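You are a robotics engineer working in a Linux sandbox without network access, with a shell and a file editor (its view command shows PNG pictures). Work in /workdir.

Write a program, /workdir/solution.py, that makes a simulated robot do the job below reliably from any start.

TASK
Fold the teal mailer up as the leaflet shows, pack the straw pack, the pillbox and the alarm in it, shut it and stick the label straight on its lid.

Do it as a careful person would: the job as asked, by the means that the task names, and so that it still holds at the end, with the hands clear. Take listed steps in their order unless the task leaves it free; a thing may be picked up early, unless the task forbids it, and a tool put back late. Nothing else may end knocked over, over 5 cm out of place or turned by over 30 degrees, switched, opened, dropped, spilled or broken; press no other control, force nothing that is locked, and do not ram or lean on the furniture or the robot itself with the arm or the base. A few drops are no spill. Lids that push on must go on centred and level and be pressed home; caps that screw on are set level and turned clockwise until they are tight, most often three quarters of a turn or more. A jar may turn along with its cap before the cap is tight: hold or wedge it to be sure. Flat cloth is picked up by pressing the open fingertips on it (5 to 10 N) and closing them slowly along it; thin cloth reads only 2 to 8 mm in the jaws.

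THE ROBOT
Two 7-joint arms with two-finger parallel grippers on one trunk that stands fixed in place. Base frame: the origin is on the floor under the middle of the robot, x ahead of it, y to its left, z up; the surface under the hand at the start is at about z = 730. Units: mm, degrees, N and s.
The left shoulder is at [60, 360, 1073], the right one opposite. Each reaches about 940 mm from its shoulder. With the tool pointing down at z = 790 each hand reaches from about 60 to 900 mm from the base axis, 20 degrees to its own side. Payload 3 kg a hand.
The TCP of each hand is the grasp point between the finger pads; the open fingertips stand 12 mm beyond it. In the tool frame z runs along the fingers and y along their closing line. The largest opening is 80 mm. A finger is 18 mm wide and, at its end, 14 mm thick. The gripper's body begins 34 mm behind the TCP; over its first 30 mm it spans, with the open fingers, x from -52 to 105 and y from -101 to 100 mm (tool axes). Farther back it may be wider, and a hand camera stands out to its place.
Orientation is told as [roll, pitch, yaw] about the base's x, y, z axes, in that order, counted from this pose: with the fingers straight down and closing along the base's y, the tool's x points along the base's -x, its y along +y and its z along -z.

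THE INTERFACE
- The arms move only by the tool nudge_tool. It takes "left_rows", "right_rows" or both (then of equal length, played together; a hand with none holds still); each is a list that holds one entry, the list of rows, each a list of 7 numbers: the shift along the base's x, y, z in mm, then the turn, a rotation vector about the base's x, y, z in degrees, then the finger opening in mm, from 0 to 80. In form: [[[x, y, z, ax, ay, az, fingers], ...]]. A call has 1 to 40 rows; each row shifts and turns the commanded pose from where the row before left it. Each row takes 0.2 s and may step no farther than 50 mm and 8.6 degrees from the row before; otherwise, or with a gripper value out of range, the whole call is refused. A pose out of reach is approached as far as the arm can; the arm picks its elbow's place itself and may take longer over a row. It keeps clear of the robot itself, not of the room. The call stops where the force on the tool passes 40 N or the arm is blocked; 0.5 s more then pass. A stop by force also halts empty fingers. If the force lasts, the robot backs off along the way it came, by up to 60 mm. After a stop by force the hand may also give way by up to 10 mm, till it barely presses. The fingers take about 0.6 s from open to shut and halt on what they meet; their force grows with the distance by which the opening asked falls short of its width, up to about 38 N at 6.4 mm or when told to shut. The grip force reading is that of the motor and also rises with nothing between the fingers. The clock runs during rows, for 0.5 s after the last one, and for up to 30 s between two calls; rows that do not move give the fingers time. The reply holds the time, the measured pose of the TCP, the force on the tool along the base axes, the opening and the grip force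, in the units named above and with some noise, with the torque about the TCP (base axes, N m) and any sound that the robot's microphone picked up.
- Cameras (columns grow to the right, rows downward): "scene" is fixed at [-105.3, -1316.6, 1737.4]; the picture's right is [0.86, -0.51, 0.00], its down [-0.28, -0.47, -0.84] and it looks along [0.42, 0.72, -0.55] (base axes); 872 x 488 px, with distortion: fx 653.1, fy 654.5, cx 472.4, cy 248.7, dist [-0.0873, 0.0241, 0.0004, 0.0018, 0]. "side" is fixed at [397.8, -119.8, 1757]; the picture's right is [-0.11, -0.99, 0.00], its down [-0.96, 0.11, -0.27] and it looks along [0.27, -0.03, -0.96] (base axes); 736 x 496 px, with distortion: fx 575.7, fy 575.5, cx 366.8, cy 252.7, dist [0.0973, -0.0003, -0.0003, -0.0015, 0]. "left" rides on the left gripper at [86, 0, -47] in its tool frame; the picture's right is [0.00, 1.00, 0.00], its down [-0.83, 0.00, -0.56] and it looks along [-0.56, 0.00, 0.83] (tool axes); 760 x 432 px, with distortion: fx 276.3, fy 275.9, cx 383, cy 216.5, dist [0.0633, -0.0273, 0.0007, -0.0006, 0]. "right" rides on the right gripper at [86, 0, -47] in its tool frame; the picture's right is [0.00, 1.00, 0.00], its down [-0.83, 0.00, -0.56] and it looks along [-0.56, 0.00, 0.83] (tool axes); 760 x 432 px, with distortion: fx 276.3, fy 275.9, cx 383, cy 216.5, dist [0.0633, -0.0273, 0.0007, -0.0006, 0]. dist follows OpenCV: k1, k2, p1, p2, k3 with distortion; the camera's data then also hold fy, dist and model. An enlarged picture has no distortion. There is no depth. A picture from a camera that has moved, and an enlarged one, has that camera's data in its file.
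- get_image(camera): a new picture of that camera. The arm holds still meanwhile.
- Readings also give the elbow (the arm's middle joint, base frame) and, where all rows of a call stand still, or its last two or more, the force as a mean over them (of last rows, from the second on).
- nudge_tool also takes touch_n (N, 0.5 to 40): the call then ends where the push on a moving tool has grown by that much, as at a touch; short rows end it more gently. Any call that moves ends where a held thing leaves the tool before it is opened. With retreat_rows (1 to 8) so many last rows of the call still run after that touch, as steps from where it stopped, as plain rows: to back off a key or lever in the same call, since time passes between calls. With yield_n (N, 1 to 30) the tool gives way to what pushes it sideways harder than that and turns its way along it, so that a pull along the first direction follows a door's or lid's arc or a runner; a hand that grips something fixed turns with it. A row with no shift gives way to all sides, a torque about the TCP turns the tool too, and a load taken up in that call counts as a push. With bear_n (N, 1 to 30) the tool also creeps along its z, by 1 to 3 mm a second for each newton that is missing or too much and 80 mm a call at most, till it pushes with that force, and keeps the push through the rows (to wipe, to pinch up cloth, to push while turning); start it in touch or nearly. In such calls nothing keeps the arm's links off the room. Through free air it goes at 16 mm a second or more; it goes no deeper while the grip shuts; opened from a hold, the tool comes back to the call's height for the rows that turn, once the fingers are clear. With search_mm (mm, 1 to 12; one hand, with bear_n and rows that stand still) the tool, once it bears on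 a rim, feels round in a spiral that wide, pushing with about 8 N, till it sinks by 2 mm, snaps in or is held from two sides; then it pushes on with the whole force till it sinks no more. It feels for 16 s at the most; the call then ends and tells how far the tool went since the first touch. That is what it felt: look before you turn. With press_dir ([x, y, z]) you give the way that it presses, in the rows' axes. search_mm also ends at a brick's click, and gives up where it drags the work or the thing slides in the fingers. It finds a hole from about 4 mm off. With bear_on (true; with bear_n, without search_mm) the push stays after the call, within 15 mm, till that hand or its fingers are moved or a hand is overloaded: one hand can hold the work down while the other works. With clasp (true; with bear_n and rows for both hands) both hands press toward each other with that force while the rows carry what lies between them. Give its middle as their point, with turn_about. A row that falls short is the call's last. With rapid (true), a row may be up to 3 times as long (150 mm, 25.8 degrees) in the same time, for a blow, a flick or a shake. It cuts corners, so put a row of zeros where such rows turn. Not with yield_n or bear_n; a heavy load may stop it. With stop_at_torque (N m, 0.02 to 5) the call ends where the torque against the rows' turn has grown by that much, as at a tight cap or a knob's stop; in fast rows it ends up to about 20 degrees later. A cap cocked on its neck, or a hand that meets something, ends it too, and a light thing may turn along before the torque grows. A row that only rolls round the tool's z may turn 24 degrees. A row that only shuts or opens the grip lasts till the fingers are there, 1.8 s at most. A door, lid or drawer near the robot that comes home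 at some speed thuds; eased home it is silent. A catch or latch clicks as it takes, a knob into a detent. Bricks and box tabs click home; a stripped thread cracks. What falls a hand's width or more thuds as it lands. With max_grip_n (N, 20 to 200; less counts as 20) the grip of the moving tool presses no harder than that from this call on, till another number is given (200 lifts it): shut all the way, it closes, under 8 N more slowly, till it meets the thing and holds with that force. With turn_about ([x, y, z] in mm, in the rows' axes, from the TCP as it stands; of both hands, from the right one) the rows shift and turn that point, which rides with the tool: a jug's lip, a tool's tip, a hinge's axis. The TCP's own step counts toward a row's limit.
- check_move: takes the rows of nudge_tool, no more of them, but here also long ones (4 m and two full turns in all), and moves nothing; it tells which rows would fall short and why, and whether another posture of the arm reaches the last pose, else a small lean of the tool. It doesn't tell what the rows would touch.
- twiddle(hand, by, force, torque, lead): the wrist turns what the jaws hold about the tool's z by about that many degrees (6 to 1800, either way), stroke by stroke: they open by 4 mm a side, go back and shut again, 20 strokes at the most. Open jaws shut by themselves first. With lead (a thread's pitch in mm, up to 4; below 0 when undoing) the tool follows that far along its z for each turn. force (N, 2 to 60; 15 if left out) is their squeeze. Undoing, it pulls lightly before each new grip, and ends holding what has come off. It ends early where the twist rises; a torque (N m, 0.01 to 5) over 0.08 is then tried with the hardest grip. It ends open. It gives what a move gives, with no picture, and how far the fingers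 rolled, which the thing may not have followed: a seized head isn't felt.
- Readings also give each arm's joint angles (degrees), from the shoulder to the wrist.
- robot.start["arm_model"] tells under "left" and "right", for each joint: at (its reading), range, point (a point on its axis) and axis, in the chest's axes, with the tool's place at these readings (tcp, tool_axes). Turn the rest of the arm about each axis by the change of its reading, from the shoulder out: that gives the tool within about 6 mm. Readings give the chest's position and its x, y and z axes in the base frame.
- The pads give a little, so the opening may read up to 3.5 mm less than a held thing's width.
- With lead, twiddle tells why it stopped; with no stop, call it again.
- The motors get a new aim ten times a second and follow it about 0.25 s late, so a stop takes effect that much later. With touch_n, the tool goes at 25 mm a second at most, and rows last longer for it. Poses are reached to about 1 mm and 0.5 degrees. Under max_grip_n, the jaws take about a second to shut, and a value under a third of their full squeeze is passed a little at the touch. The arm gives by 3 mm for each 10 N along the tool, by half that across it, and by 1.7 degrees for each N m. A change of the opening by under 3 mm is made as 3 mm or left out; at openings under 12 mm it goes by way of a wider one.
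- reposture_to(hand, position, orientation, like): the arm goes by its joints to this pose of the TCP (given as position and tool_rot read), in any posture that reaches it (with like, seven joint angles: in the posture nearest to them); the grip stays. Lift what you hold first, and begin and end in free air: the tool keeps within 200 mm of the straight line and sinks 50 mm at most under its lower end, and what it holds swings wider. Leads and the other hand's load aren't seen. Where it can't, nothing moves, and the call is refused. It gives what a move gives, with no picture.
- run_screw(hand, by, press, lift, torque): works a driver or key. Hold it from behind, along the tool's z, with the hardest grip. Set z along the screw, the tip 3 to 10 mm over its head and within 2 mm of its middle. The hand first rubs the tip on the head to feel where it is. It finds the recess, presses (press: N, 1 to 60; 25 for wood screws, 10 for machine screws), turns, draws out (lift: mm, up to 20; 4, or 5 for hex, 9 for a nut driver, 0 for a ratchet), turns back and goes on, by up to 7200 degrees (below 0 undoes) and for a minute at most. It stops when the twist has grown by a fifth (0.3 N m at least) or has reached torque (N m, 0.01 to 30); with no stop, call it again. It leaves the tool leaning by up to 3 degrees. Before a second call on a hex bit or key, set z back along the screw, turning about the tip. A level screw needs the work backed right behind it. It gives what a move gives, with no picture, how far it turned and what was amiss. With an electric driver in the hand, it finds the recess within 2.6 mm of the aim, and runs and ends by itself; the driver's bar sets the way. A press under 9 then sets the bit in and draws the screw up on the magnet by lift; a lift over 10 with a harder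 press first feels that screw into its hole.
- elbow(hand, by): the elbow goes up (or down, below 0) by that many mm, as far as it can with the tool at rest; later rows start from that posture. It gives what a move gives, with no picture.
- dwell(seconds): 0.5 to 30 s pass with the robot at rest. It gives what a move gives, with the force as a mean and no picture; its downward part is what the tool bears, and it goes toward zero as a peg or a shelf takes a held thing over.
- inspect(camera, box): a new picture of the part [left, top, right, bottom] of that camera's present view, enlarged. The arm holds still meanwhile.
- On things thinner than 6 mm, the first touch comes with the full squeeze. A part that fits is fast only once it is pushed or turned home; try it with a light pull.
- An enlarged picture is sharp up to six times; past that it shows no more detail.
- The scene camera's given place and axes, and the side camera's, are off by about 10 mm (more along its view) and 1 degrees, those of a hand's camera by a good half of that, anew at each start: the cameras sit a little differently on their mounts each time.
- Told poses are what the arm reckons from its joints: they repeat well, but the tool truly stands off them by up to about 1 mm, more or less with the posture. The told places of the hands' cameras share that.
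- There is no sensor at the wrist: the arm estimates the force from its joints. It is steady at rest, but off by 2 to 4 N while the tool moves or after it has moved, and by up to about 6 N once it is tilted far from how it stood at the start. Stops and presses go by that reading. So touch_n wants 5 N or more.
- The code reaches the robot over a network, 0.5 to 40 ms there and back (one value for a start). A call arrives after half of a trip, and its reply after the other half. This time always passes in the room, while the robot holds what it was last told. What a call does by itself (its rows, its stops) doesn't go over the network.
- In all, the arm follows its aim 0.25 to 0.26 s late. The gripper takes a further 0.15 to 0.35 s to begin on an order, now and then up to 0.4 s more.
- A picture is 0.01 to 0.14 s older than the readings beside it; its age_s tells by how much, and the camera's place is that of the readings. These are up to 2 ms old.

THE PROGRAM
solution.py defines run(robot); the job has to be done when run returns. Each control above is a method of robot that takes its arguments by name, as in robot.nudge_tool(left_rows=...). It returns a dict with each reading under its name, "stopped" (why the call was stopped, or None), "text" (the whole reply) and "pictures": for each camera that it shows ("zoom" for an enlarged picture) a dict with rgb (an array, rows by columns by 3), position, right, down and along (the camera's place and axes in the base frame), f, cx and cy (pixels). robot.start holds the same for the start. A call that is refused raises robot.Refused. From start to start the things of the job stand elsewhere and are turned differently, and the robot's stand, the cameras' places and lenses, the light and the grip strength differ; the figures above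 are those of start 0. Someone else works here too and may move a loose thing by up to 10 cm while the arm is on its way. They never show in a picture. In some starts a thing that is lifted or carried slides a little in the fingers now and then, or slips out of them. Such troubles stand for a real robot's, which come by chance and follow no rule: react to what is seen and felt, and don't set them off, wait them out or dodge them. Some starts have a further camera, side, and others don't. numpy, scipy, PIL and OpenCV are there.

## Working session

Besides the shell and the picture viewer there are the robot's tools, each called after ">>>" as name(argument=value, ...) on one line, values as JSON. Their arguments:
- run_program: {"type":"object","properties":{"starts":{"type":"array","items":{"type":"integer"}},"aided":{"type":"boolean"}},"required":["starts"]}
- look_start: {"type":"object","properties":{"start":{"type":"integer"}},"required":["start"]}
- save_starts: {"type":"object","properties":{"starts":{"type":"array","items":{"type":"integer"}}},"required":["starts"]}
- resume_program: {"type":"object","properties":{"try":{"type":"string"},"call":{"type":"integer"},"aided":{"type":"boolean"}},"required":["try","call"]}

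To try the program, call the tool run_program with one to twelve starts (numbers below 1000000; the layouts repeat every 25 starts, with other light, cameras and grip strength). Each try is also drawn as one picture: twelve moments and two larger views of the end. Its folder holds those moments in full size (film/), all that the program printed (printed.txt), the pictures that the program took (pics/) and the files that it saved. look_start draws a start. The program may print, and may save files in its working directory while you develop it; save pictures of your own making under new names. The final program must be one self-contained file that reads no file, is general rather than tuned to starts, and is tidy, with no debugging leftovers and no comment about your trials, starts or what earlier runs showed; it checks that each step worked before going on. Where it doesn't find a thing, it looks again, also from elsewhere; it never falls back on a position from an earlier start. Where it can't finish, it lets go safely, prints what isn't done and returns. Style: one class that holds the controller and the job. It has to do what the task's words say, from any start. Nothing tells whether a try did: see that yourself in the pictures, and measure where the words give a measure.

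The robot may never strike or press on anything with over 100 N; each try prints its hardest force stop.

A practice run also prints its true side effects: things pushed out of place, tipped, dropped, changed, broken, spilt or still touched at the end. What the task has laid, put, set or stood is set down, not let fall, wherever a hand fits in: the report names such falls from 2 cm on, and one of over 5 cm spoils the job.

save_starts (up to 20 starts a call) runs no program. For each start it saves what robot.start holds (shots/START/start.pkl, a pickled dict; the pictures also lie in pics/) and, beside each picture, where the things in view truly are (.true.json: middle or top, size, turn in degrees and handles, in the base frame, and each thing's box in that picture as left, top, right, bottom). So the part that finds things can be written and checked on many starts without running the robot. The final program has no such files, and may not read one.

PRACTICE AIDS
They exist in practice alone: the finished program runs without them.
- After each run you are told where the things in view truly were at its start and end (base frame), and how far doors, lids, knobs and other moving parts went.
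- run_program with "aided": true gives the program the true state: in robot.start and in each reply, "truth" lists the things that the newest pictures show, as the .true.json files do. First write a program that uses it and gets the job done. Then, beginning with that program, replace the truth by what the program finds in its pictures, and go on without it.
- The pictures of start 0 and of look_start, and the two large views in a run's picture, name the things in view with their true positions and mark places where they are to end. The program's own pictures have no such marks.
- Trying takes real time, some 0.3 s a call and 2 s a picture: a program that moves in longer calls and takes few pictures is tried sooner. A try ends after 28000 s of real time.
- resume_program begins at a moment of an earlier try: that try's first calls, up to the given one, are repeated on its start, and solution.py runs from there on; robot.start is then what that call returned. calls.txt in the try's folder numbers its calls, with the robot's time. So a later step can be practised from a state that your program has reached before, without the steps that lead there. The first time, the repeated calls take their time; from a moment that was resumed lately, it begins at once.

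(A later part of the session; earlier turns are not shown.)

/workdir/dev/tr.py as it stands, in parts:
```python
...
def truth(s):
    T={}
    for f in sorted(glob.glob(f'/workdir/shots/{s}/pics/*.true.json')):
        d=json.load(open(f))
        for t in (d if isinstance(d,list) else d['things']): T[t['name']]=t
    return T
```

```bash
cd /workdir && python dev/lay.py && cat dev/model.py dev/tr.py && ls runs | tail -30 && cat solution.py
```

```text
import numpy as np, cv2
from scipy.spatial import ConvexHull
from scipy.spatial.transform import Rotation as Rot
def mir(p): return p+[(-x,y) for x,y in p[::-1]]
def miry(p): return p+[(x,-y) for x,y in p[::-1]]
PAN={'floor':(None,None,None,[(-93.3,-51.5),(93.3,-51.5),(93.3,51.5),(-93.3,51.5)]),
 'front wall':('floor',(0,-51.5),(0,-1),mir([(0,-103.4),(7,-106),(12,-114),(90,-114),(90,-51.5)])),
 'back wall':('floor',(0,51.5),(0,1),mir([(90,51.5),(90,114.5)])),
 'lid':('back wall',(0,114.5),(0,1),mir([(82.5,114.5),(82.5,214.4)])),
 'tuck flap':('lid',(0,214.4),(0,1),mir([(77.4,214.4),(77.5,248),(76,257),(70.5,265),(64,269.5),(56,271.3)]))}
EAR=[(90,55),(133.5,54.8),(137.5,59),(137.3,96.5),(112.5,111),(90,112.3)]
for n,s in(('left',-1),('right',1)):
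    f=lambda p,k=1:[(s*x,k*y) for x,y in p]
    PAN[n+' front ear']=('front wall',(s*90,0),(s,0),f(EAR,-1)); PAN[n+' back ear']=('back wall',(s*90,0),(s,0),f(EAR))
    PAN[n+' outer wall']=('floor',(s*93.3,0),(s,0),f(miry([(93.3,53),(156.3,53)])))
    PAN[n+' wall top']=(n+' outer wall',(s*156.3,0),(s,0),f(miry([(156.3,49),(163,48.6)])))
    PAN[n+' inner wall']=(n+' wall top',(s*163,0),(s,0),f(miry([(163,48.6),(224.2,45.5),(224.2,10.7),(227.4,7.7)])))
    PAN[n+' lid wing']=('lid',(s*82,0),(s,0),f([(82,118),(91,118.8),(98.5,121.5),(109,128),(121,139.3),(128.5,148.5),(136,160),(136,189),(82,208.7)]))
def samp(poly):
    p=np.array(poly,float); q=[]
    for a,b in zip(p,np.roll(p,-1,0)): q+=list(np.linspace(a,b,int(np.linalg.norm(b-a)/2)+2))
    lo,hi=p.min(0),p.max(0); c=p.astype('f4')
    q+=[(x,y) for x in np.arange(lo[0],hi[0],3) for y in np.arange(lo[1],hi[1],3) if cv2.pointPolygonTest(c,(float(x),float(y)),False)>0]
    q=np.array(q); return np.vstack([np.c_[q,np.full(len(q),z)] for z in(0,2.7)])
PTS={n:samp(v[3]) for n,v in PAN.items()}
def fk(A):
    T={}
    for n,(par,h,o,_) in PAN.items():
        if par is None: T[n]=(np.eye(3),np.zeros(3)); continue
        R=Rot.from_rotvec(np.cross([*o,0],[0,0,1])*A.get(n,0),degrees=True).as_matrix(); h=np.array([*h,1.35]); Rp,tp=T[par]
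        T[n]=(Rp@R,Rp@(h-R@h)+tp)
    return T
def sym(p): return [(a*x,b*y,z) for x,y,z in p for a in(1,-1) for b in(1,-1)]
def parts(g):
    P={'body':sym([(15,95,-34),(20,101,-48),(22,101,-90),(31,30,-100),(20,95,-112)]),
       'nbox':[(x,y,z) for x in(-29,-52) for y in(-14,14) for z in(-45,-90)],
       'cam':[(x,y,z) for x,z in((101,-43),(75,-60),(114,-66),(90,-88)) for y in(-17,17)],
       'stalk':[(x,y,z) for x,z in((82,-70),(86,-82),(28,-92),(30,-104)) for y in(-8,8)],
       'wrist':[(46*np.cos(a),46*np.sin(a),z) for a in np.arange(0,6.28,.52) for z in(-105,-260)]}
    for s in(1,-1): P['f+' if s>0 else 'f-']=[(a*x,s*(g/2+y),z) for x,y,z in((9,0,12.3),(9,14,12.3),(10.5,26,-24),(10.5,26,-40),(10.5,11,-40),(9,0,-8)) for a in(1,-1)]
    return {k:np.array(v,float) for k,v in P.items()}
def dense(v):
    h=ConvexHull(v); q=[]
    for s in h.simplices:
        for i,j in((0,1),(1,2),(0,2)): q+=list(np.linspace(v[s[i]],v[s[j]],int(np.linalg.norm(v[s[i]]-v[s[j]])/4)+2))
    return np.array(q)
_c={}
def hand(g):
    g=round(g)
    if g not in _c: _c[g]={k:(v,ConvexHull(v).equations,dense(v)) for k,v in parts(g).items()}
    return _c[g]
def clear(pose,A,other=None):
    """pose=(tcp,R,g) in the mailer frame -> {(part,panel):gap}"""
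    p,R,g=pose; H=hand(g); T=fk(A); out={}
    for n,(Rp,tp) in T.items():
        q=(PTS[n]@Rp.T+tp-p)@R
        for k,(v,E,_) in H.items(): out[k,n]=(q@E[:,:3].T+E[:,3]).max(1).min()
    for k,(v,E,_) in H.items(): out[k,'table']=(v@R.T+p)[:,2].min()
    if other is not None:
        for k2,(_,_,d) in hand(other[2]).items():
            q=(d@other[1].T+other[0]-p)@R
            for k,(v,E,_) in H.items(): out[k,'other '+k2]=(q@E[:,:3].T+E[:,3]).max(1).min()
    return out
def report(tag,pose,A,other=None,lim=6):
    o=clear(pose,A,other); print(tag,'; '.join(f'{a}/{b} {v:.1f}' for (a,b),v in sorted(o.items(),key=lambda kv:kv[1]) if v<lim))
def draw(A,poses,az=-60,el=25,size=420,scale=1.0,centre=(0,0,70)):
    a,e=np.radians([az,el]); v=np.array([np.cos(a)*np.cos(e),np.sin(a)*np.cos(e),np.sin(e)]); r=np.array([-np.sin(a),np.cos(a),0]); u=np.cross(v,r)
    im=np.full((size,size,3),255,np.uint8); pr=lambda q:np.c_[size/2+scale*((q-centre)@r),size/2-scale*((q-centre)@u)].astype(np.int32)
    F=[]
    for n,(Rp,tp) in fk(A).items():
        q=np.c_[PAN[n][3],np.full(len(PAN[n][3]),1.35)]@Rp.T+tp; F.append((q.mean(0)@v,pr(q),(150,150,40)))
    for p,R,g in poses:
        for k,(q,_,_) in hand(g).items(): q=q@R.T+p; F.append((q.mean(0)@v,cv2.convexHull(pr(q))[:,0],(60,60,200) if k[0]=='f' else(170,170,170)))
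    for _,q,c in sorted(F,key=lambda f:f[0]):
        o=im.copy(); cv2.fillPoly(o,[q],c); im=cv2.addWeighted(im,.45,o,.55,0); cv2.polylines(im,[q],True,(0,0,0),1)
    return im
import json,glob
def truth(s):
    T={}
    for f in sorted(glob.glob(f'/workdir/shots/{s}/pics/*.true.json')):
        d=json.load(open(f))
        for t in (d if isinstance(d,list) else d['things']): T[t['name']]=t
    return T
043_start6
044_start6
045_start6
046_start6
047_start6
048_start6
049_start6
050_start6
051_start6
052_start6
053_start6
054_start6
055_start6
056_start6
057_start6
058_start6
059_start6
060_start6
061_start100
061_start101
061_start102
061_start103
061_start104
061_start105
061_start110
061_start112
061_start114
061_start116
061_start120
061_start122
import sys,time,pickle; sys.path.insert(0,'/workdir/dev')
from seq import *
def run(robot):
    c=B(robot); c.frame(0,0,-90); out=[]; t0=time.time()
    def snap(tag,*hs):
        for h in hs:
            p=c.pic(h); out.append(dict(tag=tag,hand=h,pic=p,r={k:v for k,v in c.r.items() if k not in('pictures','truth')},truth=dict(c.truth)))
    try:
        c.m(left=c.W((-200,470,330),ori(-90,20,90),80),right=c.W((200,470,330),ori(-90,20,90),80)); snap('survey','left','right')
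        t=c.truth['teal mailer']; m=np.array(t['centre'])+rv([0,0,t['yaw']])@[0,78,0]; X,Y=-m[1],min(m[0],680)
        c.m(left=c.W((X-130,Y,250),ori(180),80),right=c.W((X+130,Y,250),ori(0),80)); snap('over','left','right')
        c.m(left=c.W((X-160,Y-30,230),ori(135,10,-45),80),right=c.W((X+160,Y-30,230),ori(45,10,-135),80)); snap('diag','left','right')
        L=c.truth['label']['centre']; c.m(left=c.W((-300,500,250),ori(180),80),right=c.W((300,500,250),ori(0),80))
        for i,n in enumerate(('straw pack','pillbox','alarm')):
            p=c.truth[n]['centre']; c.m(left=c.W((-p[1],min(p[0],740),130),ori(-90),80),right=c.W((-L[1],min(L[0],740)-20*i,190-20*i),ori(-90),80)); snap(n,'left')
            if i!=1: snap('label','right')
    except Abort: pass
    pickle.dump(out,open('views.pkl','wb')); print(t0,time.time())
```

View /workdir/dev/m.png

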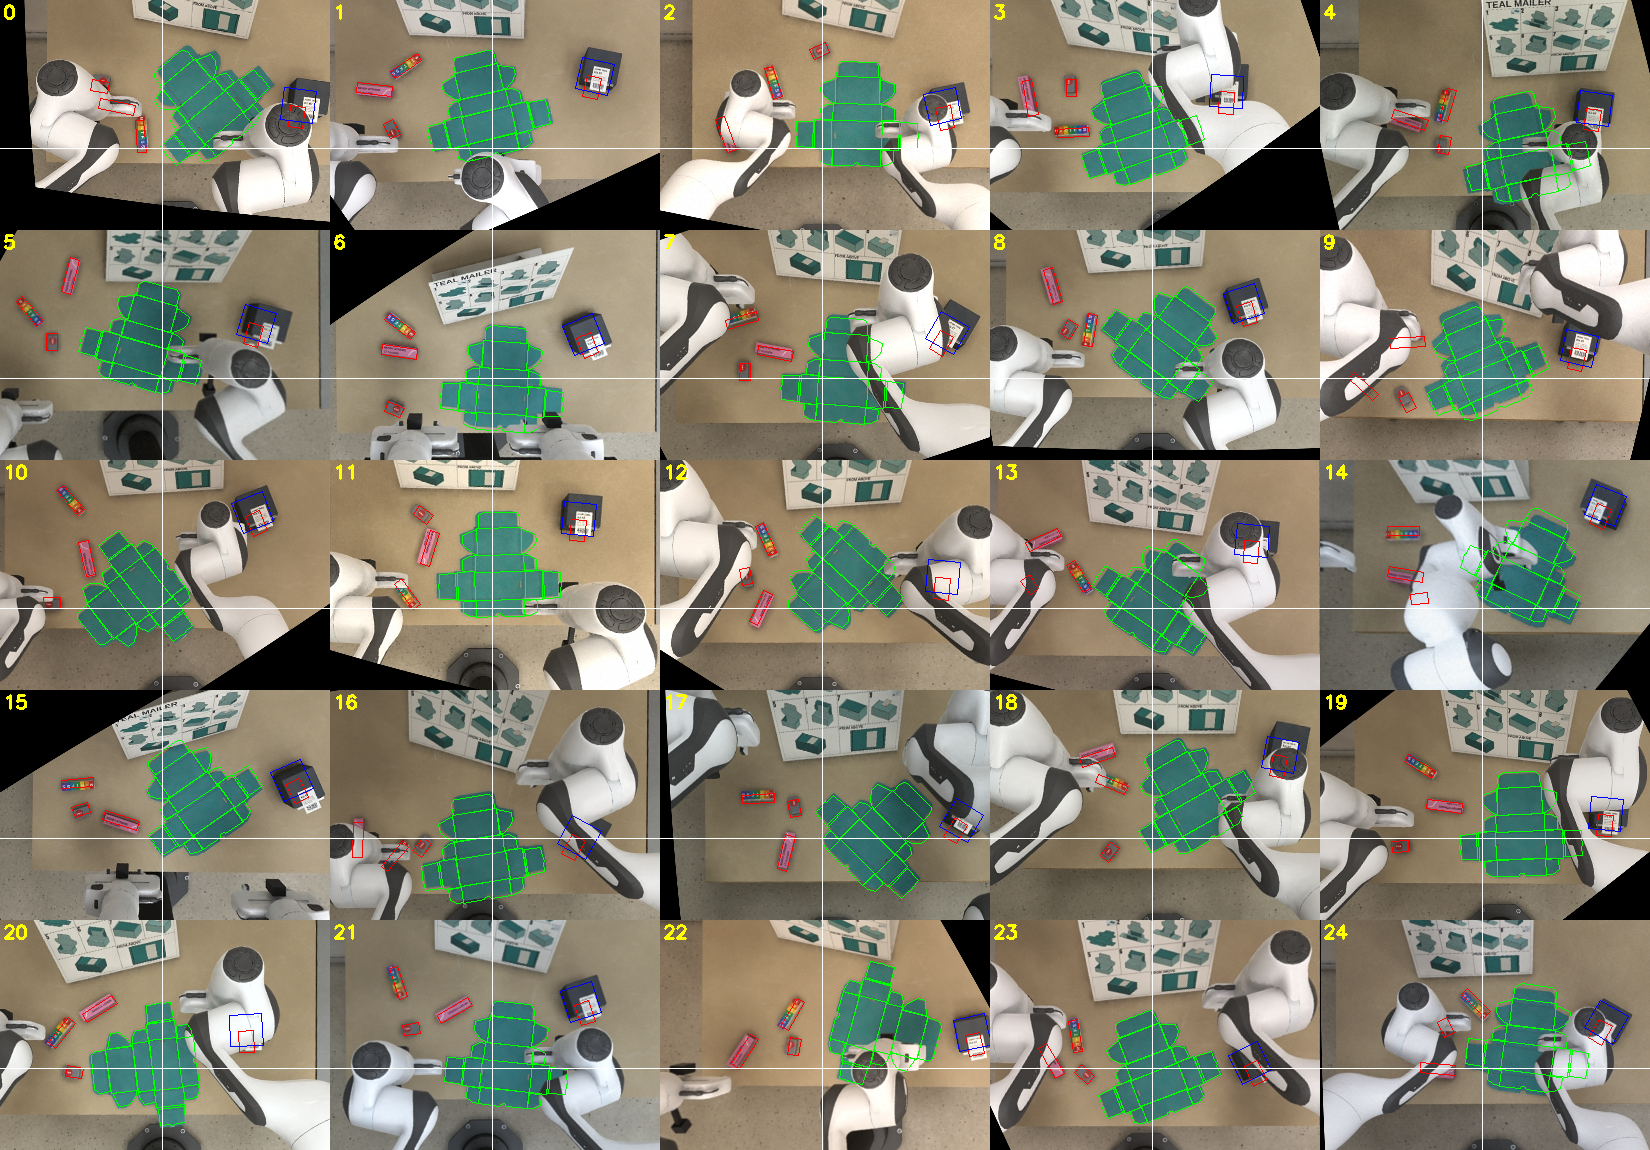

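```bash
cd /workdir && ls runs/060_start6 runs/059_start6; ls; grep -l -i "cage" runs/*/*.py 2>/dev/null | head; for r in 059 060; do echo == $r; cat runs/${r}_start6/solution.py 2>/dev/null; tail -30 runs/${r}_start6/printed.txt; done
```

```text
runs/059_start6:
calls.txt
film
film.png
pics
printed.txt
solution.py

runs/060_start6:
calls.txt
film
film.png
pics
printed.txt
solution.py
dev
main.py
pics
runs
shots
solution.py
src
start0
== 059
import sys,time; sys.path.insert(0,'/workdir/dev')
from seq import *
def run(robot):
    c=B(robot); c.frame(496.5,-11,-91)
    def lab(tag,cam='left'):
        c.pic(cam); t=c.truth['label']; print(tag,c.r['t'],c.loc('right'),c.force('right')@c.M,c.r['right_gripper_width'],c.loc('left'),c.force('left')@c.M,(np.array(t['centre'])-c.O)@c.M,t['yaw'],t['tilt'],t['foot_top_z'],c.a('lid'))
    try:
        c.cmd['right'][2]=0
        R=ori(0,52,-90); P=lambda y,z,g=0,R=R:c.W((21,y,65.7+z),R,g)
        up(c,'left',120); c.m(left=c.W((-200,60,220),ori(180),0)); up(c,'right',60)
        path=[P(-12,130),P(-12,52),P(-26,20),P(-70,30),P(-70,130)]
        jump(c,'right',path); c.cmd['right'][2]=0
        c.m(left=c.W((-130,10,130),ori(180,25,180),80))
        c.m(right=P(-12,56),v=15); lab('over')
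        for y,z in((-12,47),(-22,34),(-26.4,21)): c.m(right=P(y,z),v=3); lab('lay')
        L=ori(90,32,90); Q=lambda y,z:c.W((21,y,65.7+z),L,0,low(L,0))
        c.m(left=[c.W((-130,60,170),ori(135,25,135),0),Q(90,80),Q(32,14)],v=25); c.m(left=Q(32,-1),v=2); bear(c,'left',10); lab('press','right'); c.rep('left')
        c.m(right=[P(-26.4+4,21+5,13)]*4); lab('open','right')
        for y,z in((-28,28),(-40,30),(-60,34)): c.m(right=P(y,z,13),v=3); lab('off','right')
        c.m(right=P(-70,130,13)); up(c,'left',60); lab('end')
    except Abort: c.pic('scene')
jump [ -11.    8.   55.  141. -104.   40.   44.] 26.0 118.0
  repost 4.0 [ 1.3 -0.3 -1.5 -0.1 -0.2 -0.7  0.1] 
over 798.9 [ 21.4 -11.6 121. ] [ 1.7 -1.5 -1.4] 0.3 [-130.4   10.6  130.2] [ 0.  -1.5  1.6] [ 20.8  10.9 100. ] -91.0 43 [803.0, 857.0] 90.2
lay 800.0 [ 21.1 -12.  112. ] [ 2.4 -0.6 -1.3] 0.3 [-130.4   10.6  130.4] [ 0.3 -1.6  2.2] [20.8 11.9 92. ] -91.0 41 [796.0, 848.0] 90.1
lay 801.8 [ 22.3 -22.3  98.9] [ 1.3  0.6 -1. ] 0.3 [-130.4   10.8  130.3] [ 0.5 -1.2  1.8] [21.9  5.9 86. ] -90.0 26 [798.0, 835.0] 77.0
lay 803.3 [ 21.4 -27.2  85.8] [ 1.8 -0.7 -0.3] 0.3 [-130.3   10.9  130.2] [ 0.9 -0.8  2.7] [22.   2.9 79. ] -90.0 7 [797.0, 822.0] 83.2
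  >> stops so far: 1, the hardest at 40 N
press 811.1 [ 21.6 -26.3  85.7] [ 1.9  1.7 -2.6] 0.3 [21.6 24.4 71.1] [-1.4 -3.7  7.9] [22.   2.9 79. ] -90.0 20 [795.0, 822.0] 89.7
      left f-/lid 0.8; f+/lid 0.8
open 812.5 [ 21.3 -23.5  90.8] [ 2.8 -1.  -2.5] 13.2 [21.7 24.6 70.7] [-3.2 -3.1  9.3] [22.   2.9 78. ] -90.0 22 [794.0, 821.0] 91.5
off 813.4 [ 21.4 -28.7  93.2] [ 1.2 -0.2 -2.7] 13.2 [21.7 24.6 70.7] [-3.5 -3.6  9.4] [22.   2.9 77. ] -90.0 21 [794.0, 820.0] 91.5
off 814.9 [ 22.3 -40.5  95.2] [ 1.7 -2.2 -0.8] 13.2 [21.7 24.7 70.7] [-2.1 -4.4 10.7] [22.  -0.1 65. ] -90.0 3 [794.0, 796.0] 91.5
off 816.9 [ 22.4 -61.3  98.7] [ 2.8 -1.6 -0.8] 13.2 [21.8 24.9 70.7] [-1.9 -3.7 11. ] [22.  -0.1 65. ] -90.0 3 [794.0, 796.0] 91.5
end 819.1 [ 21.9 -71.  195.4] [ 1.3 -1.4  0.4] 13.2 [ 20.6  24.8 127.1] [-0.2 -1.1  1.5] [22.   1.9 77. ] -90.0 12 [798.0, 815.0] 77.3
== 060
import sys,time; sys.path.insert(0,'/workdir/dev')
from seq import *
def run(robot):
    c=B(robot); c.frame(496.5,-11,-91); N=['lid','tuck flap','back wall','front wall']
    def lab(tag):
        c.pic('left'); t=c.truth['label']; print(tag,c.r['t'],c.loc('left'),c.force('left')@c.M,[c.a(n) for n in N],t['foot_top_z'],t['tilt'])
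    try:
        up(c,'right',80); c.m(right=c.W((250,-50,230),ori(0,30,-60),0)); 
        c.m(left=[c.W((-20,0,160),ori(180),0)])
        for X,Y,f,T,v in((-30,-40,12,5,3),(21,-30,10,1,3),(21,25,10,1,3),(-30,25,10,1,25),(-30,-40,25,10,1)):
            L=ori(180); Q=lambda z:c.W((X,Y,65.7+z),L,0)
            c.m(left=[Q(50),Q(25)],v=20); c.m(left=Q(0),v=3); bear(c,'left',f,6,on=False); lab(f'press {X} {Y}'); c.wait(T)
            up(c,'left',8,v); lab('  8'); up(c,'left',25,v*3); lab('  33'); c.wait(3); lab('  later')
    except Abort: c.pic('scene')
  >> stops so far: 1, the hardest at 40 N
press -30 -40 831.1 [-28.9 -41.1  63.9] [-2.7 -4.  13.4] [90.7, 89.0, 90.7, 89.7] [794.0, 797.0] 1
  8 837.7 [-29.9 -40.7  67.9] [-0.1 -0.7  0. ] [90.6, 89.0, 90.7, 89.7] [794.0, 797.0] 1
  33 838.8 [-29.3 -41.2  92.2] [-0.9 -0.5  1. ] [90.6, 89.0, 90.7, 89.7] [794.0, 797.0] 1
  later 842.4 [-29.1 -41.2  92.2] [-0.8 -0.7  1. ] [90.6, 89.0, 90.7, 89.7] [794.0, 797.0] 1
  >> stops so far: 1, the hardest at 40 N
press 21 -30 847.9 [ 21.8 -29.9  63.2] [-3.2 -3.3  9.3] [91.5, 88.1, 91.2, 89.2] [792.0, 796.0] 3
  8 850.6 [ 21.6 -29.6  66.5] [-0.1 -0.8  0.1] [91.4, 88.2, 91.1, 89.3] [792.0, 796.0] 3
  33 851.7 [ 20.7 -30.   91.2] [-1.  -1.2 -0.2] [91.4, 88.2, 91.1, 89.3] [792.0, 796.0] 3
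  later 855.2 [ 20.9 -30.   91.2] [-0.9 -1.3  0. ] [91.4, 88.2, 91.1, 89.3] [792.0, 796.0] 3
  >> stops so far: 1, the hardest at 40 N
press 21 25 861.0 [21.4 26.1 65.8] [-2.4 -2.4  9.9] [91.5, 88.1, 90.9, 89.3] [792.0, 796.0] 2
  8 863.6 [21.  25.3 70.5] [0.5 0.1 1.1] [83.0, 95.9, 91.0, 89.4] [797.0, 806.0] 6
  33 864.9 [21.3 25.1 94.9] [ 0.8 -1.1  0.6] [82.3, 96.5, 91.0, 89.4] [797.0, 807.0] 7
  later 868.5 [21.4 25.1 94.9] [ 0.3 -1.2  0.9] [82.3, 96.5, 91.0, 89.4] [797.0, 807.0] 7
  >> stops so far: 1, the hardest at 40 N
press -30 25 874.0 [-29.7  25.   65. ] [-4.  -5.1 11. ] [91.5, 88.1, 90.9, 89.4] [792.0, 796.0] 2
  8 876.3 [-29.5  25.5  68.5] [-0.1 -1.4  1. ] [85.5, 93.8, 90.9, 89.4] [797.0, 802.0] 4
  33 877.0 [-30.1  25.6  92.8] [-0.8 -0.3  0. ] [82.3, 96.5, 90.9, 89.4] [797.0, 807.0] 7
  later 880.5 [-29.9  25.5  92.8] [-0.5 -0.6  0.1] [82.3, 96.5, 90.9, 89.4] [797.0, 807.0] 7
  >> stops so far: 1, the hardest at 40 N
press -30 -40 886.3 [-30.3 -39.6  63.4] [-5.9 -5.3 24.5] [91.5, 88.2, 90.1, 90.3] [793.0, 796.0] 2
  8 899.0 [-29.  -39.2  64. ] [-0.6 -0.3  8.4] [91.2, 88.4, 90.3, 90.0] [794.0, 797.0] 2
  33 901.3 [-29.5 -40.5  86.5] [-0.9 -1.4  0.7] [90.3, 89.3, 90.4, 89.9] [795.0, 797.0] 1
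  later 904.8 [-29.5 -40.4  86.4] [-0.6 -1.3  0.5] [90.3, 89.3, 90.4, 89.9] [795.0, 797.0] 1
```

```bash
cd /workdir && python - <<'E'
import sys; sys.path.insert(0,'dev')
from tr import truth
import pickle,numpy as np
for s in range(25):
    T=truth(s); f=lambda n:'%s(%d,%d,%d)'%(n[0],*T[n]['centre'][:2],T[n]['yaw'])
    D=pickle.load(open(f'shots/{s}/start.pkl','rb'))
    print(s,*[f(n) for n in('teal mailer','straw pack','pillbox','alarm','label')],np.round(D['chest position']),np.round(D['left_position']),np.round(D['right_position']), D['left_tool_rot'])
print(sorted(truth(6)))
E
```

```text
0 t(615,-197,-50) s(654,167,-102) p(544,79,-176) a(730,230,-99) l(617,-499,-97) [  -0.    0. 1073.] [564. 127. 976.] [ 474. -259. 1036.] [0.0, 0.0, 0.0]
1 t(587,11,-77) s(718,434,-97) p(807,318,124) a(572,371,-153) l(725,-372,-102) [  -0.    0. 1073.] [ 488.  308. 1009.] [ 406.  -58. 1060.] [0.0, 0.1, 0.0]
2 t(550,-129,-91) s(551,356,20) p(744,181,-162) a(861,8,115) l(613,-456,-78) [  -0.   -0. 1073.] [549. 188. 993.] [ 497. -249.  982.] [0.0, 0.0, 0.0]
3 t(505,33,-71) s(687,451,-169) p(558,292,-87) a(725,298,0) l(669,-275,-93) [   0.   -0. 1073.] [510. 306. 976.] [ 670. -180.  967.] [0.0, 0.0, 0.0]
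4 t(434,-172,-78) s(606,267,71) p(662,127,164) a(513,139,169) l(605,-410,-98) [  -0.    0. 1073.] [ 606.  183. 1005.] [ 513. -258.  985.] [0.0, 0.0, 0.0]
5 t(583,80,-106) s(879,338,-15) p(749,490,-140) a(636,408,0) l(660,-339,-106) [  -0.   -0. 1073.] [ 502.  455. 1034.] [ 636.  -40. 1003.] [0.0, 0.1, 0.0]
6 t(420,-37,-94) s(598,343,-98) p(693,340,52) a(385,362,-114) l(622,-354,-68) [   0.   -0. 1073.] [ 471.  237. 1062.] [ 479.  -80. 1072.] [-0.1, 0.0, 0.2]
7 t(451,-75,-94) s(593,173,-101) p(715,296,106) a(525,284,-1) l(631,-442,-120) [  -0.   -0. 1073.] [ 628.  216. 1053.] [ 556. -212. 1050.] [0.0, 0.0, 0.1]
8 t(585,-21,-127) s(843,367,17) p(678,228,-9) a(682,307,148) l(738,-353,-72) [   0.    0. 1073.] [528. 267. 993.] [ 494. -175. 1057.] [0.0, 0.0, -0.1]
9 t(492,-24,-67) s(633,275,94) p(470,439,-133) a(411,276,27) l(570,-351,-102) [  -0.    0. 1073.] [ 475.  257. 1016.] [ 616. -190.  987.] [0.0, 0.0, -0.1]
10 t(584,60,38) s(685,277,12) p(901,338,41) a(520,407,91) l(815,-351,-69) [   0.   -0. 1073.] [510. 398. 971.] [ 660. -172.  975.] [0.0, 0.0, 0.0]
11 t(584,-30,-89) s(722,229,163) p(552,312,36) a(846,254,-127) l(789,-319,-95) [  -0.   -0. 1073.] [578. 332. 978.] [ 515. -152. 1075.] [0.0, 0.0, -0.1]
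12 t(661,-107,47) s(502,226,155) p(757,207,23) a(618,281,10) l(573,-445,-95) [  -0.    0. 1073.] [ 597.  284. 1052.] [ 563. -241.  971.] [0.0, 0.0, 0.0]
13 t(496,11,-124) s(755,403,114) p(619,270,-148) a(588,453,-144) l(709,-368,-95) [  -0.    0. 1073.] [ 584.  341. 1000.] [ 554. -144. 1065.] [0.0, 0.0, 0.0]
14 t(599,-141,-115) s(626,282,-100) p(787,292,-89) a(536,232,-85) l(841,-440,-112) [  -0.    0. 1073.] [ 511.  230. 1064.] [ 557. -240.  986.] [0.0, 0.0, 0.0]
15 t(604,-161,-55) s(567,152,-108) p(705,313,95) a(606,299,109) l(676,-501,-65) [   0.   -0. 1073.] [505. 132. 971.] [ 504. -241. 1040.] [0.0, 0.0, 0.0]
16 t(387,33,-81) s(494,496,-2) p(432,360,139) a(468,258,141) l(467,-302,-119) [  -0.    0. 1073.] [404. 357. 978.] [ 581. -116. 1069.] [0.0, 0.0, 0.0]
17 t(469,-168,-135) s(446,132,-14) p(647,236,92) a(611,102,12) l(529,-496,-121) [   0.   -0. 1073.] [ 603.  215. 1073.] [ 603. -329.  993.] [0.0, 0.0, 0.0]
18 t(597,-168,-60) s(801,202,-72) p(700,149,67) a(449,157,142) l(767,-469,-101) [   0.   -0. 1073.] [ 534.  176. 1068.] [ 493. -302.  977.] [0.0, 0.0, 0.0]
19 t(475,-145,-88) s(620,138,83) p(767,230,57) a(470,303,95) l(548,-455,-95) [  -0.   -0. 1073.] [ 488.  224. 1042.] [ 600. -321. 1073.] [0.3, -0.1, 0.1]
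20 t(516,-14,7) s(721,231,122) p(632,370,141) a(486,324,81) l(599,-314,-87) [   0.   -0. 1073.] [573. 398. 976.] [ 638. -157. 1000.] [0.0, 0.0, 0.0]
21 t(473,-53,-96) s(715,138,120) p(817,346,18) a(646,298,99) l(705,-344,-72) [   0.   -0. 1073.] [ 484.  245. 1022.] [ 517. -178.  971.] [0.0, 0.0, 0.0]
22 t(668,-165,165) s(562,284,-33) p(700,108,149) a(581,102,-9) l(590,-566,-78) [   0.    0. 1073.] [ 539.  174. 1070.] [ 607. -297.  988.] [0.0, 0.0, 0.0]
23 t(439,-27,-69) s(528,374,-150) p(619,284,9) a(478,250,-132) l(483,-383,-64) [  -0.   -0. 1073.] [ 563.  345. 1022.] [ 614. -204. 1021.] [0.0, -0.1, 0.0]
24 t(537,-168,-97) s(498,163,-94) p(742,23,45) a(652,134,-153) l(634,-439,-120) [  -0.    0. 1073.] [599. 102. 982.] [ 532. -292. 1009.] [0.2, 0.0, -0.1]
['alarm', 'label', 'pillbox', 'straw pack', 'teal mailer', 'teal mailer back wall', 'teal mailer front wall', 'teal mailer inside', 'teal mailer left inner wall', 'teal mailer left outer wall', 'teal mailer left wall top', 'teal mailer lid', 'teal mailer right back ear', 'teal mailer right lid wing', 'teal mailer right outer wall', 'teal mailer right wall top']
```

```bash
cd /workdir && grep -l "147.5\|137.5" runs/*/solution.py; for f in $(grep -l "147.5\|137.5" runs/*/solution.py | tail -1); do cat $f; tail -20 $(dirname $f)/printed.txt; done; python - <<'E'
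import pickle
D=pickle.load(open('/workdir/shots/6/start.pkl','rb'))
print(D.keys()); print(D['arm_model']['left']['range'], D['arm_model']['right']['range'])
E
```

```text
runs/024_start6/solution.py
runs/025_start6/solution.py
import sys,time; sys.path.insert(0,'/workdir/dev')
from seq import *
def run(robot):
    c=B(robot); c.frame(420,-37,-94)
    try:
        c.m(left=c.W((-220,50,200),ori(180),0),right=c.W((220,50,200),ori(0),0)); c.pic('side'); c.fine()
        w=lambda l,r,z:dict(left=c.W((*l,z),ori(180),0),right=c.W((*r,z),ori(0),0))
        c.m(**w((-157,-78),(157,78),5)); c.m(**w((-157,-78),(157,78),.8),v=1); c.m(**w((-147.5,-68),(147.5,68),.8),v=3); c.st('in','lr')
        for k in(3,):
            c.frame(420-18*k,-37+12*k,-94+4*k/3); c.m(**w((-147.5,-68),(147.5,68),.8),v=4); c.st('mv','lr')
        c.m(**w((-152,-73),(152,73),2),v=4); c.m(**w((-152,-73),(152,73),100))
        s_front(c); s_back(c)
    except Abort: pass
    c.pic('scene')
in 8.1 l[-147.   -67.7    0.3] e[ 0.5  0.2 -0.5] F[-1.6 -1.4  0.7] r[147.6  68.8   0.3] e[ 0.   0.8 -0.5] F[ 1.2 -0.3 -0.1] [] [-0.4  0.2  1. ] -94.0 0 
mv 12.2 l[-146.8  -67.2    0.6] e[ 0.7  0.7 -0.2] F[-2.2 -1.5  0.7] r[146.5  69.8   0.4] e[-1.   1.8 -0.4] F[0.8 0.5 0.4] [] [0. 4. 2.] -91.0 0 
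hold 22.0 r[98.5 13.4  4.5] e[-1.5  1.   9.5] F[ 5.5 -8.3 29.3] [] [0.4 0.2 1. ] -91.0 0 
down 26.0 l[-57.3 -82.2   6.9] e[ 0.7 -0.1  0.2] F[-1.6 -1.1  0.7] [] [-0.6  0.2  1. ] -91.0 0 
edge 27.5 l[-57.8 -73.9   6.8] e[ 0.2 -0.8  0.1] F[-2.3 -4.  -0.2] [0.1] [-0.6  1.2  1. ] -91.0 0 
  fold 28.8 l[-58.3 -72.   14.7] e[-0.3 -1.4 -0.7] F[-3.3 -3.8 -1.5] [7.2] [-0.6  2.2  2. ] -91.0 0 
  fold 30.5 l[-58.7 -68.4  26.7] e[-0.6 -1.4 -1.4] F[-5.1 -5.5 -1.7] [18.4] [-0.6  3.2  2. ] -91.0 0 
  fold 33.2 l[-58.6 -54.3  51.2] e[-0.5 -1.7 -1.1] F[-3.1 -4.6 -1.7] [46.1] [-0.6  4.2  2. ] -91.0 0 
  fold 35.3 l[-57.6 -38.1  53.8] e[ 0.3 -1.2  0.6] F[-2.4 -3.4  2. ] [84.3] [-0.6  4.2  1. ] -92.0 0 
over 39.2 l[-58.    5.   31.7] e[-0.  -1.5  3.7] F[-3.6 -7.7 14.1] r[97.9 16.   4.5] e[-2.   3.6  9.5] F[ 2.1 -2.2 24.8] [142.9] [-1.6  4.2  1. ] -92.0 0 
      left f-/front wall -1.9; nbox/other body 3.7
      right f+/right outer wall -0.0; f-/floor 0.1; f+/table 2.1; f-/table 2.3; f+/right wall top 3.5; body/other nbox 4.0
free 53.0 [85.7] [-1.6  4.2  1. ] -92.0 0 
STOP stopped in row 11 (right hand): the force on the tool passed its limit at 41 N (the readings are from after the stop); the commanded pose is now the measured one
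dict_keys(['stopped', 'text', 't', 'left_position', 'left_tool_rot', 'left_wrist_force', 'left_ft_torque', 'left_gripper_width', 'left_grasp_force', 'left_joint angles', 'left_elbow', 'right_position', 'right_tool_rot', 'right_wrist_force', 'right_ft_torque', 'right_gripper_width', 'right_grasp_force', 'right_joint angles', 'right_elbow', 'chest position', 'chest axes', 'pictures', 'arm_model'])
[[-164.0, 164.0], [-99.0, 99.0], [-164.0, 164.0], [6.0, 174.0], [-164.0, 164.0], [-33.0, 179.0], [-209.0, 119.0]] [[-164.0, 164.0], [-99.0, 99.0], [-164.0, 164.0], [6.0, 174.0], [-164.0, 164.0], [-33.0, 179.0], [-209.0, 119.0]]
```

```bash
cd /workdir && for r in 031 032; do grep -v "^   *left\|^   *right" runs/${r}_start6/printed.txt | cut -c1-170 | tail -22; done; head -5 runs/059_start6/calls.txt; tail -3 runs/059_start6/calls.txt; grep -h "curl\|^\[" runs/03[4-9]_start6/printed.txt | cut -c1-170| tail -12
```

```text
hold 113.2 r[182.8   0.    3.9] e[0. 0. 0.] F[-1.8 -2.4 19.8] [] [ 0.  -1.7  2. ] -92.0 0 
Traceback (most recent call last):
  File "solution.py", line 6, in run
    s_back2(c)
    ~~~~~~~^^^
  File "/workdir/dev/seq.py", line 49, in s_back2
    Wa=lambda a,r,lean,d=0:Wp(r*cs(a)[0]+1.35*cs(a)[1],r*cs(a)[1]-1.35*cs(a)[0],lean,d); a0=c.a('back wall')+c.a('lid')*.7
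                                                                                            ~~~^^^^^^^^^^^^^
  File "/workdir/dev/lib.py", line 64, in a
    def a(s,n): return s.truth['teal mailer '+n]['now']
                       ~~~~~~~^^^^^^^^^^^^^^^^^^
KeyError: 'teal mailer back wall'
hold 113.2 r[183.   -0.2   3.9] e[0. 0. 0.] F[-1.5 -1.3 19.4] [] [ 0.  -1.7  2. ] -91.0 0 
  fold 117.8 l[-35.4 189.5 140.3] e[-0.4 -0.6 -0.2] F[ 0.6 -0.6 -1.2] [31.5, 20.1, 13.3] [ 0.1 -3.7  2. ] -91.0 0 
  fold 120.7 l[-35.5  52.9 191.9] e[-0.5 -0.   0.5] F[-0.5  0.5  1.1] [73.5, 22.4, 13.8] [ 0.1 -3.7  2. ] -91.0 0 
  over 122.8 l[-35.2 -45.  155. ] e[-0.2 -0.4  1.2] F[-0.8 -0.5  3.3] [73.5, 20.5, 13.2, 84.5, None] [ 0.1 -3.7  2. ] -91.0 0 
  over 124.7 l[-35.3  -1.7  77.5] e[-0.4 -0.5  0.7] F[-0.6 -1.2  3.3] [120.5, 16.3, 13.2, 84.5, 0.0] [ 0.1 -3.7  1. ] -91.0 0 
  over 127.8 l[-35.2  22.3  35.2] e[-0.3  0.1  1.1] F[-1.1  1.2  1.4] [134.0, 10.5, 13.2, 84.5, -0.0] [ 0.1 -3.7  2. ] -91.0 0 
  over 128.7 l[-35.2  20.1  33. ] e[-0.3  2.1  3.3] F[-0.9  4.3  5.7] [138.1, 10.5, 13.2, 84.4, -3.0] [ 0.1 -4.7  1. ] -91.0 0 
  over 129.4 l[-35.   18.4  31.6] e[-0.1  2.8  5.4] F[-1.2  6.4 11.1] [140.6, 10.4, 13.2, 84.4, -6.7] [ 0.1 -4.7  1. ] -90.0 0 
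  over 130.1 l[-35.1  16.9  30.1] e[-0.2  3.1  7.1] F[-2.1  4.3 16.5] [142.8, 10.4, 13.2, 84.4, -11.2] [ 0.1 -4.7  1. ] -90.0 0 
{'right inner wall': 0.4, 'right wall top': -0.3, 'right front ear': -5.6, 'tuck flap': 10.2, 'right outer wall': -0.0, 'right back ear': -10.4, 'lid': 10.7, 'front wall'
1 3.0 s nudge_tool
2 3.0 s get_image
3 5.1 s nudge_tool
4 6.6 s nudge_tool
5 8.1 s nudge_tool
395 818.0 s nudge_tool
396 819.1 s nudge_tool
397 819.1 s get_image
  curl 186.2 r[228.8  -0.1  20.9] e[ 3.6 -0.1  0.4] F[ 8.4  0.7 -0.2] [0.0, 10.5, 10.7] [0. 0. 1.] -90.0 0 
  curl 187.7 r[220.9   0.1  34.2] e[1.9 0.1 0.5] F[ 5.5 -0.1  0.1] [0.7, 16.4, 18.9] [0. 0. 1.] -90.0 0 
  curl 189.8 r[205.7  -0.2  50.8] e[ 0.9 -0.2 -0.1] F[ 3.9 -0.1  0.1] [5.2, 23.9, 24.5] [0. 0. 1.] -90.0 0 
  curl 194.3 r[248.8  -0.7  20.1] e[ 0.7 -0.7 -0.4] F[-1.5  2.   1.8] [0.2, 8.0, 8.5] [0. 0. 1.] -90.0 0 
[0.2, 8.0, 8.5]
  curl 221.6 l[-228.1    1.3   21.3] e[-2.9  1.3  0.8] F[-9.8 -2.6  3. ] [-0.0, 9.3, 10.0] [0.4 0.6 1. ] -90.0 0 
  curl 223.1 l[-220.7    0.9   34.8] e[-1.7  0.8  1.1] F[-7.  -1.8  2.9] [-0.0, 14.4, 19.3] [0.4 0.6 1. ] -90.0 0 
  curl 225.2 l[-205.     0.7   51.7] e[-0.2  0.7  0.8] F[-3.5  0.3  2.4] [1.2, 13.3, 39.9] [0.4 0.6 1. ] -90.0 0 
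  curl 229.7 l[-248.2    0.6   20.7] e[-0.1  0.6  0.2] F[ 0.1 -1.6  1.6] [0.3, -1.0, 14.8] [0.4 0.6 1. ] -90.0 0 
[0.3, -1.0, 14.8]
```

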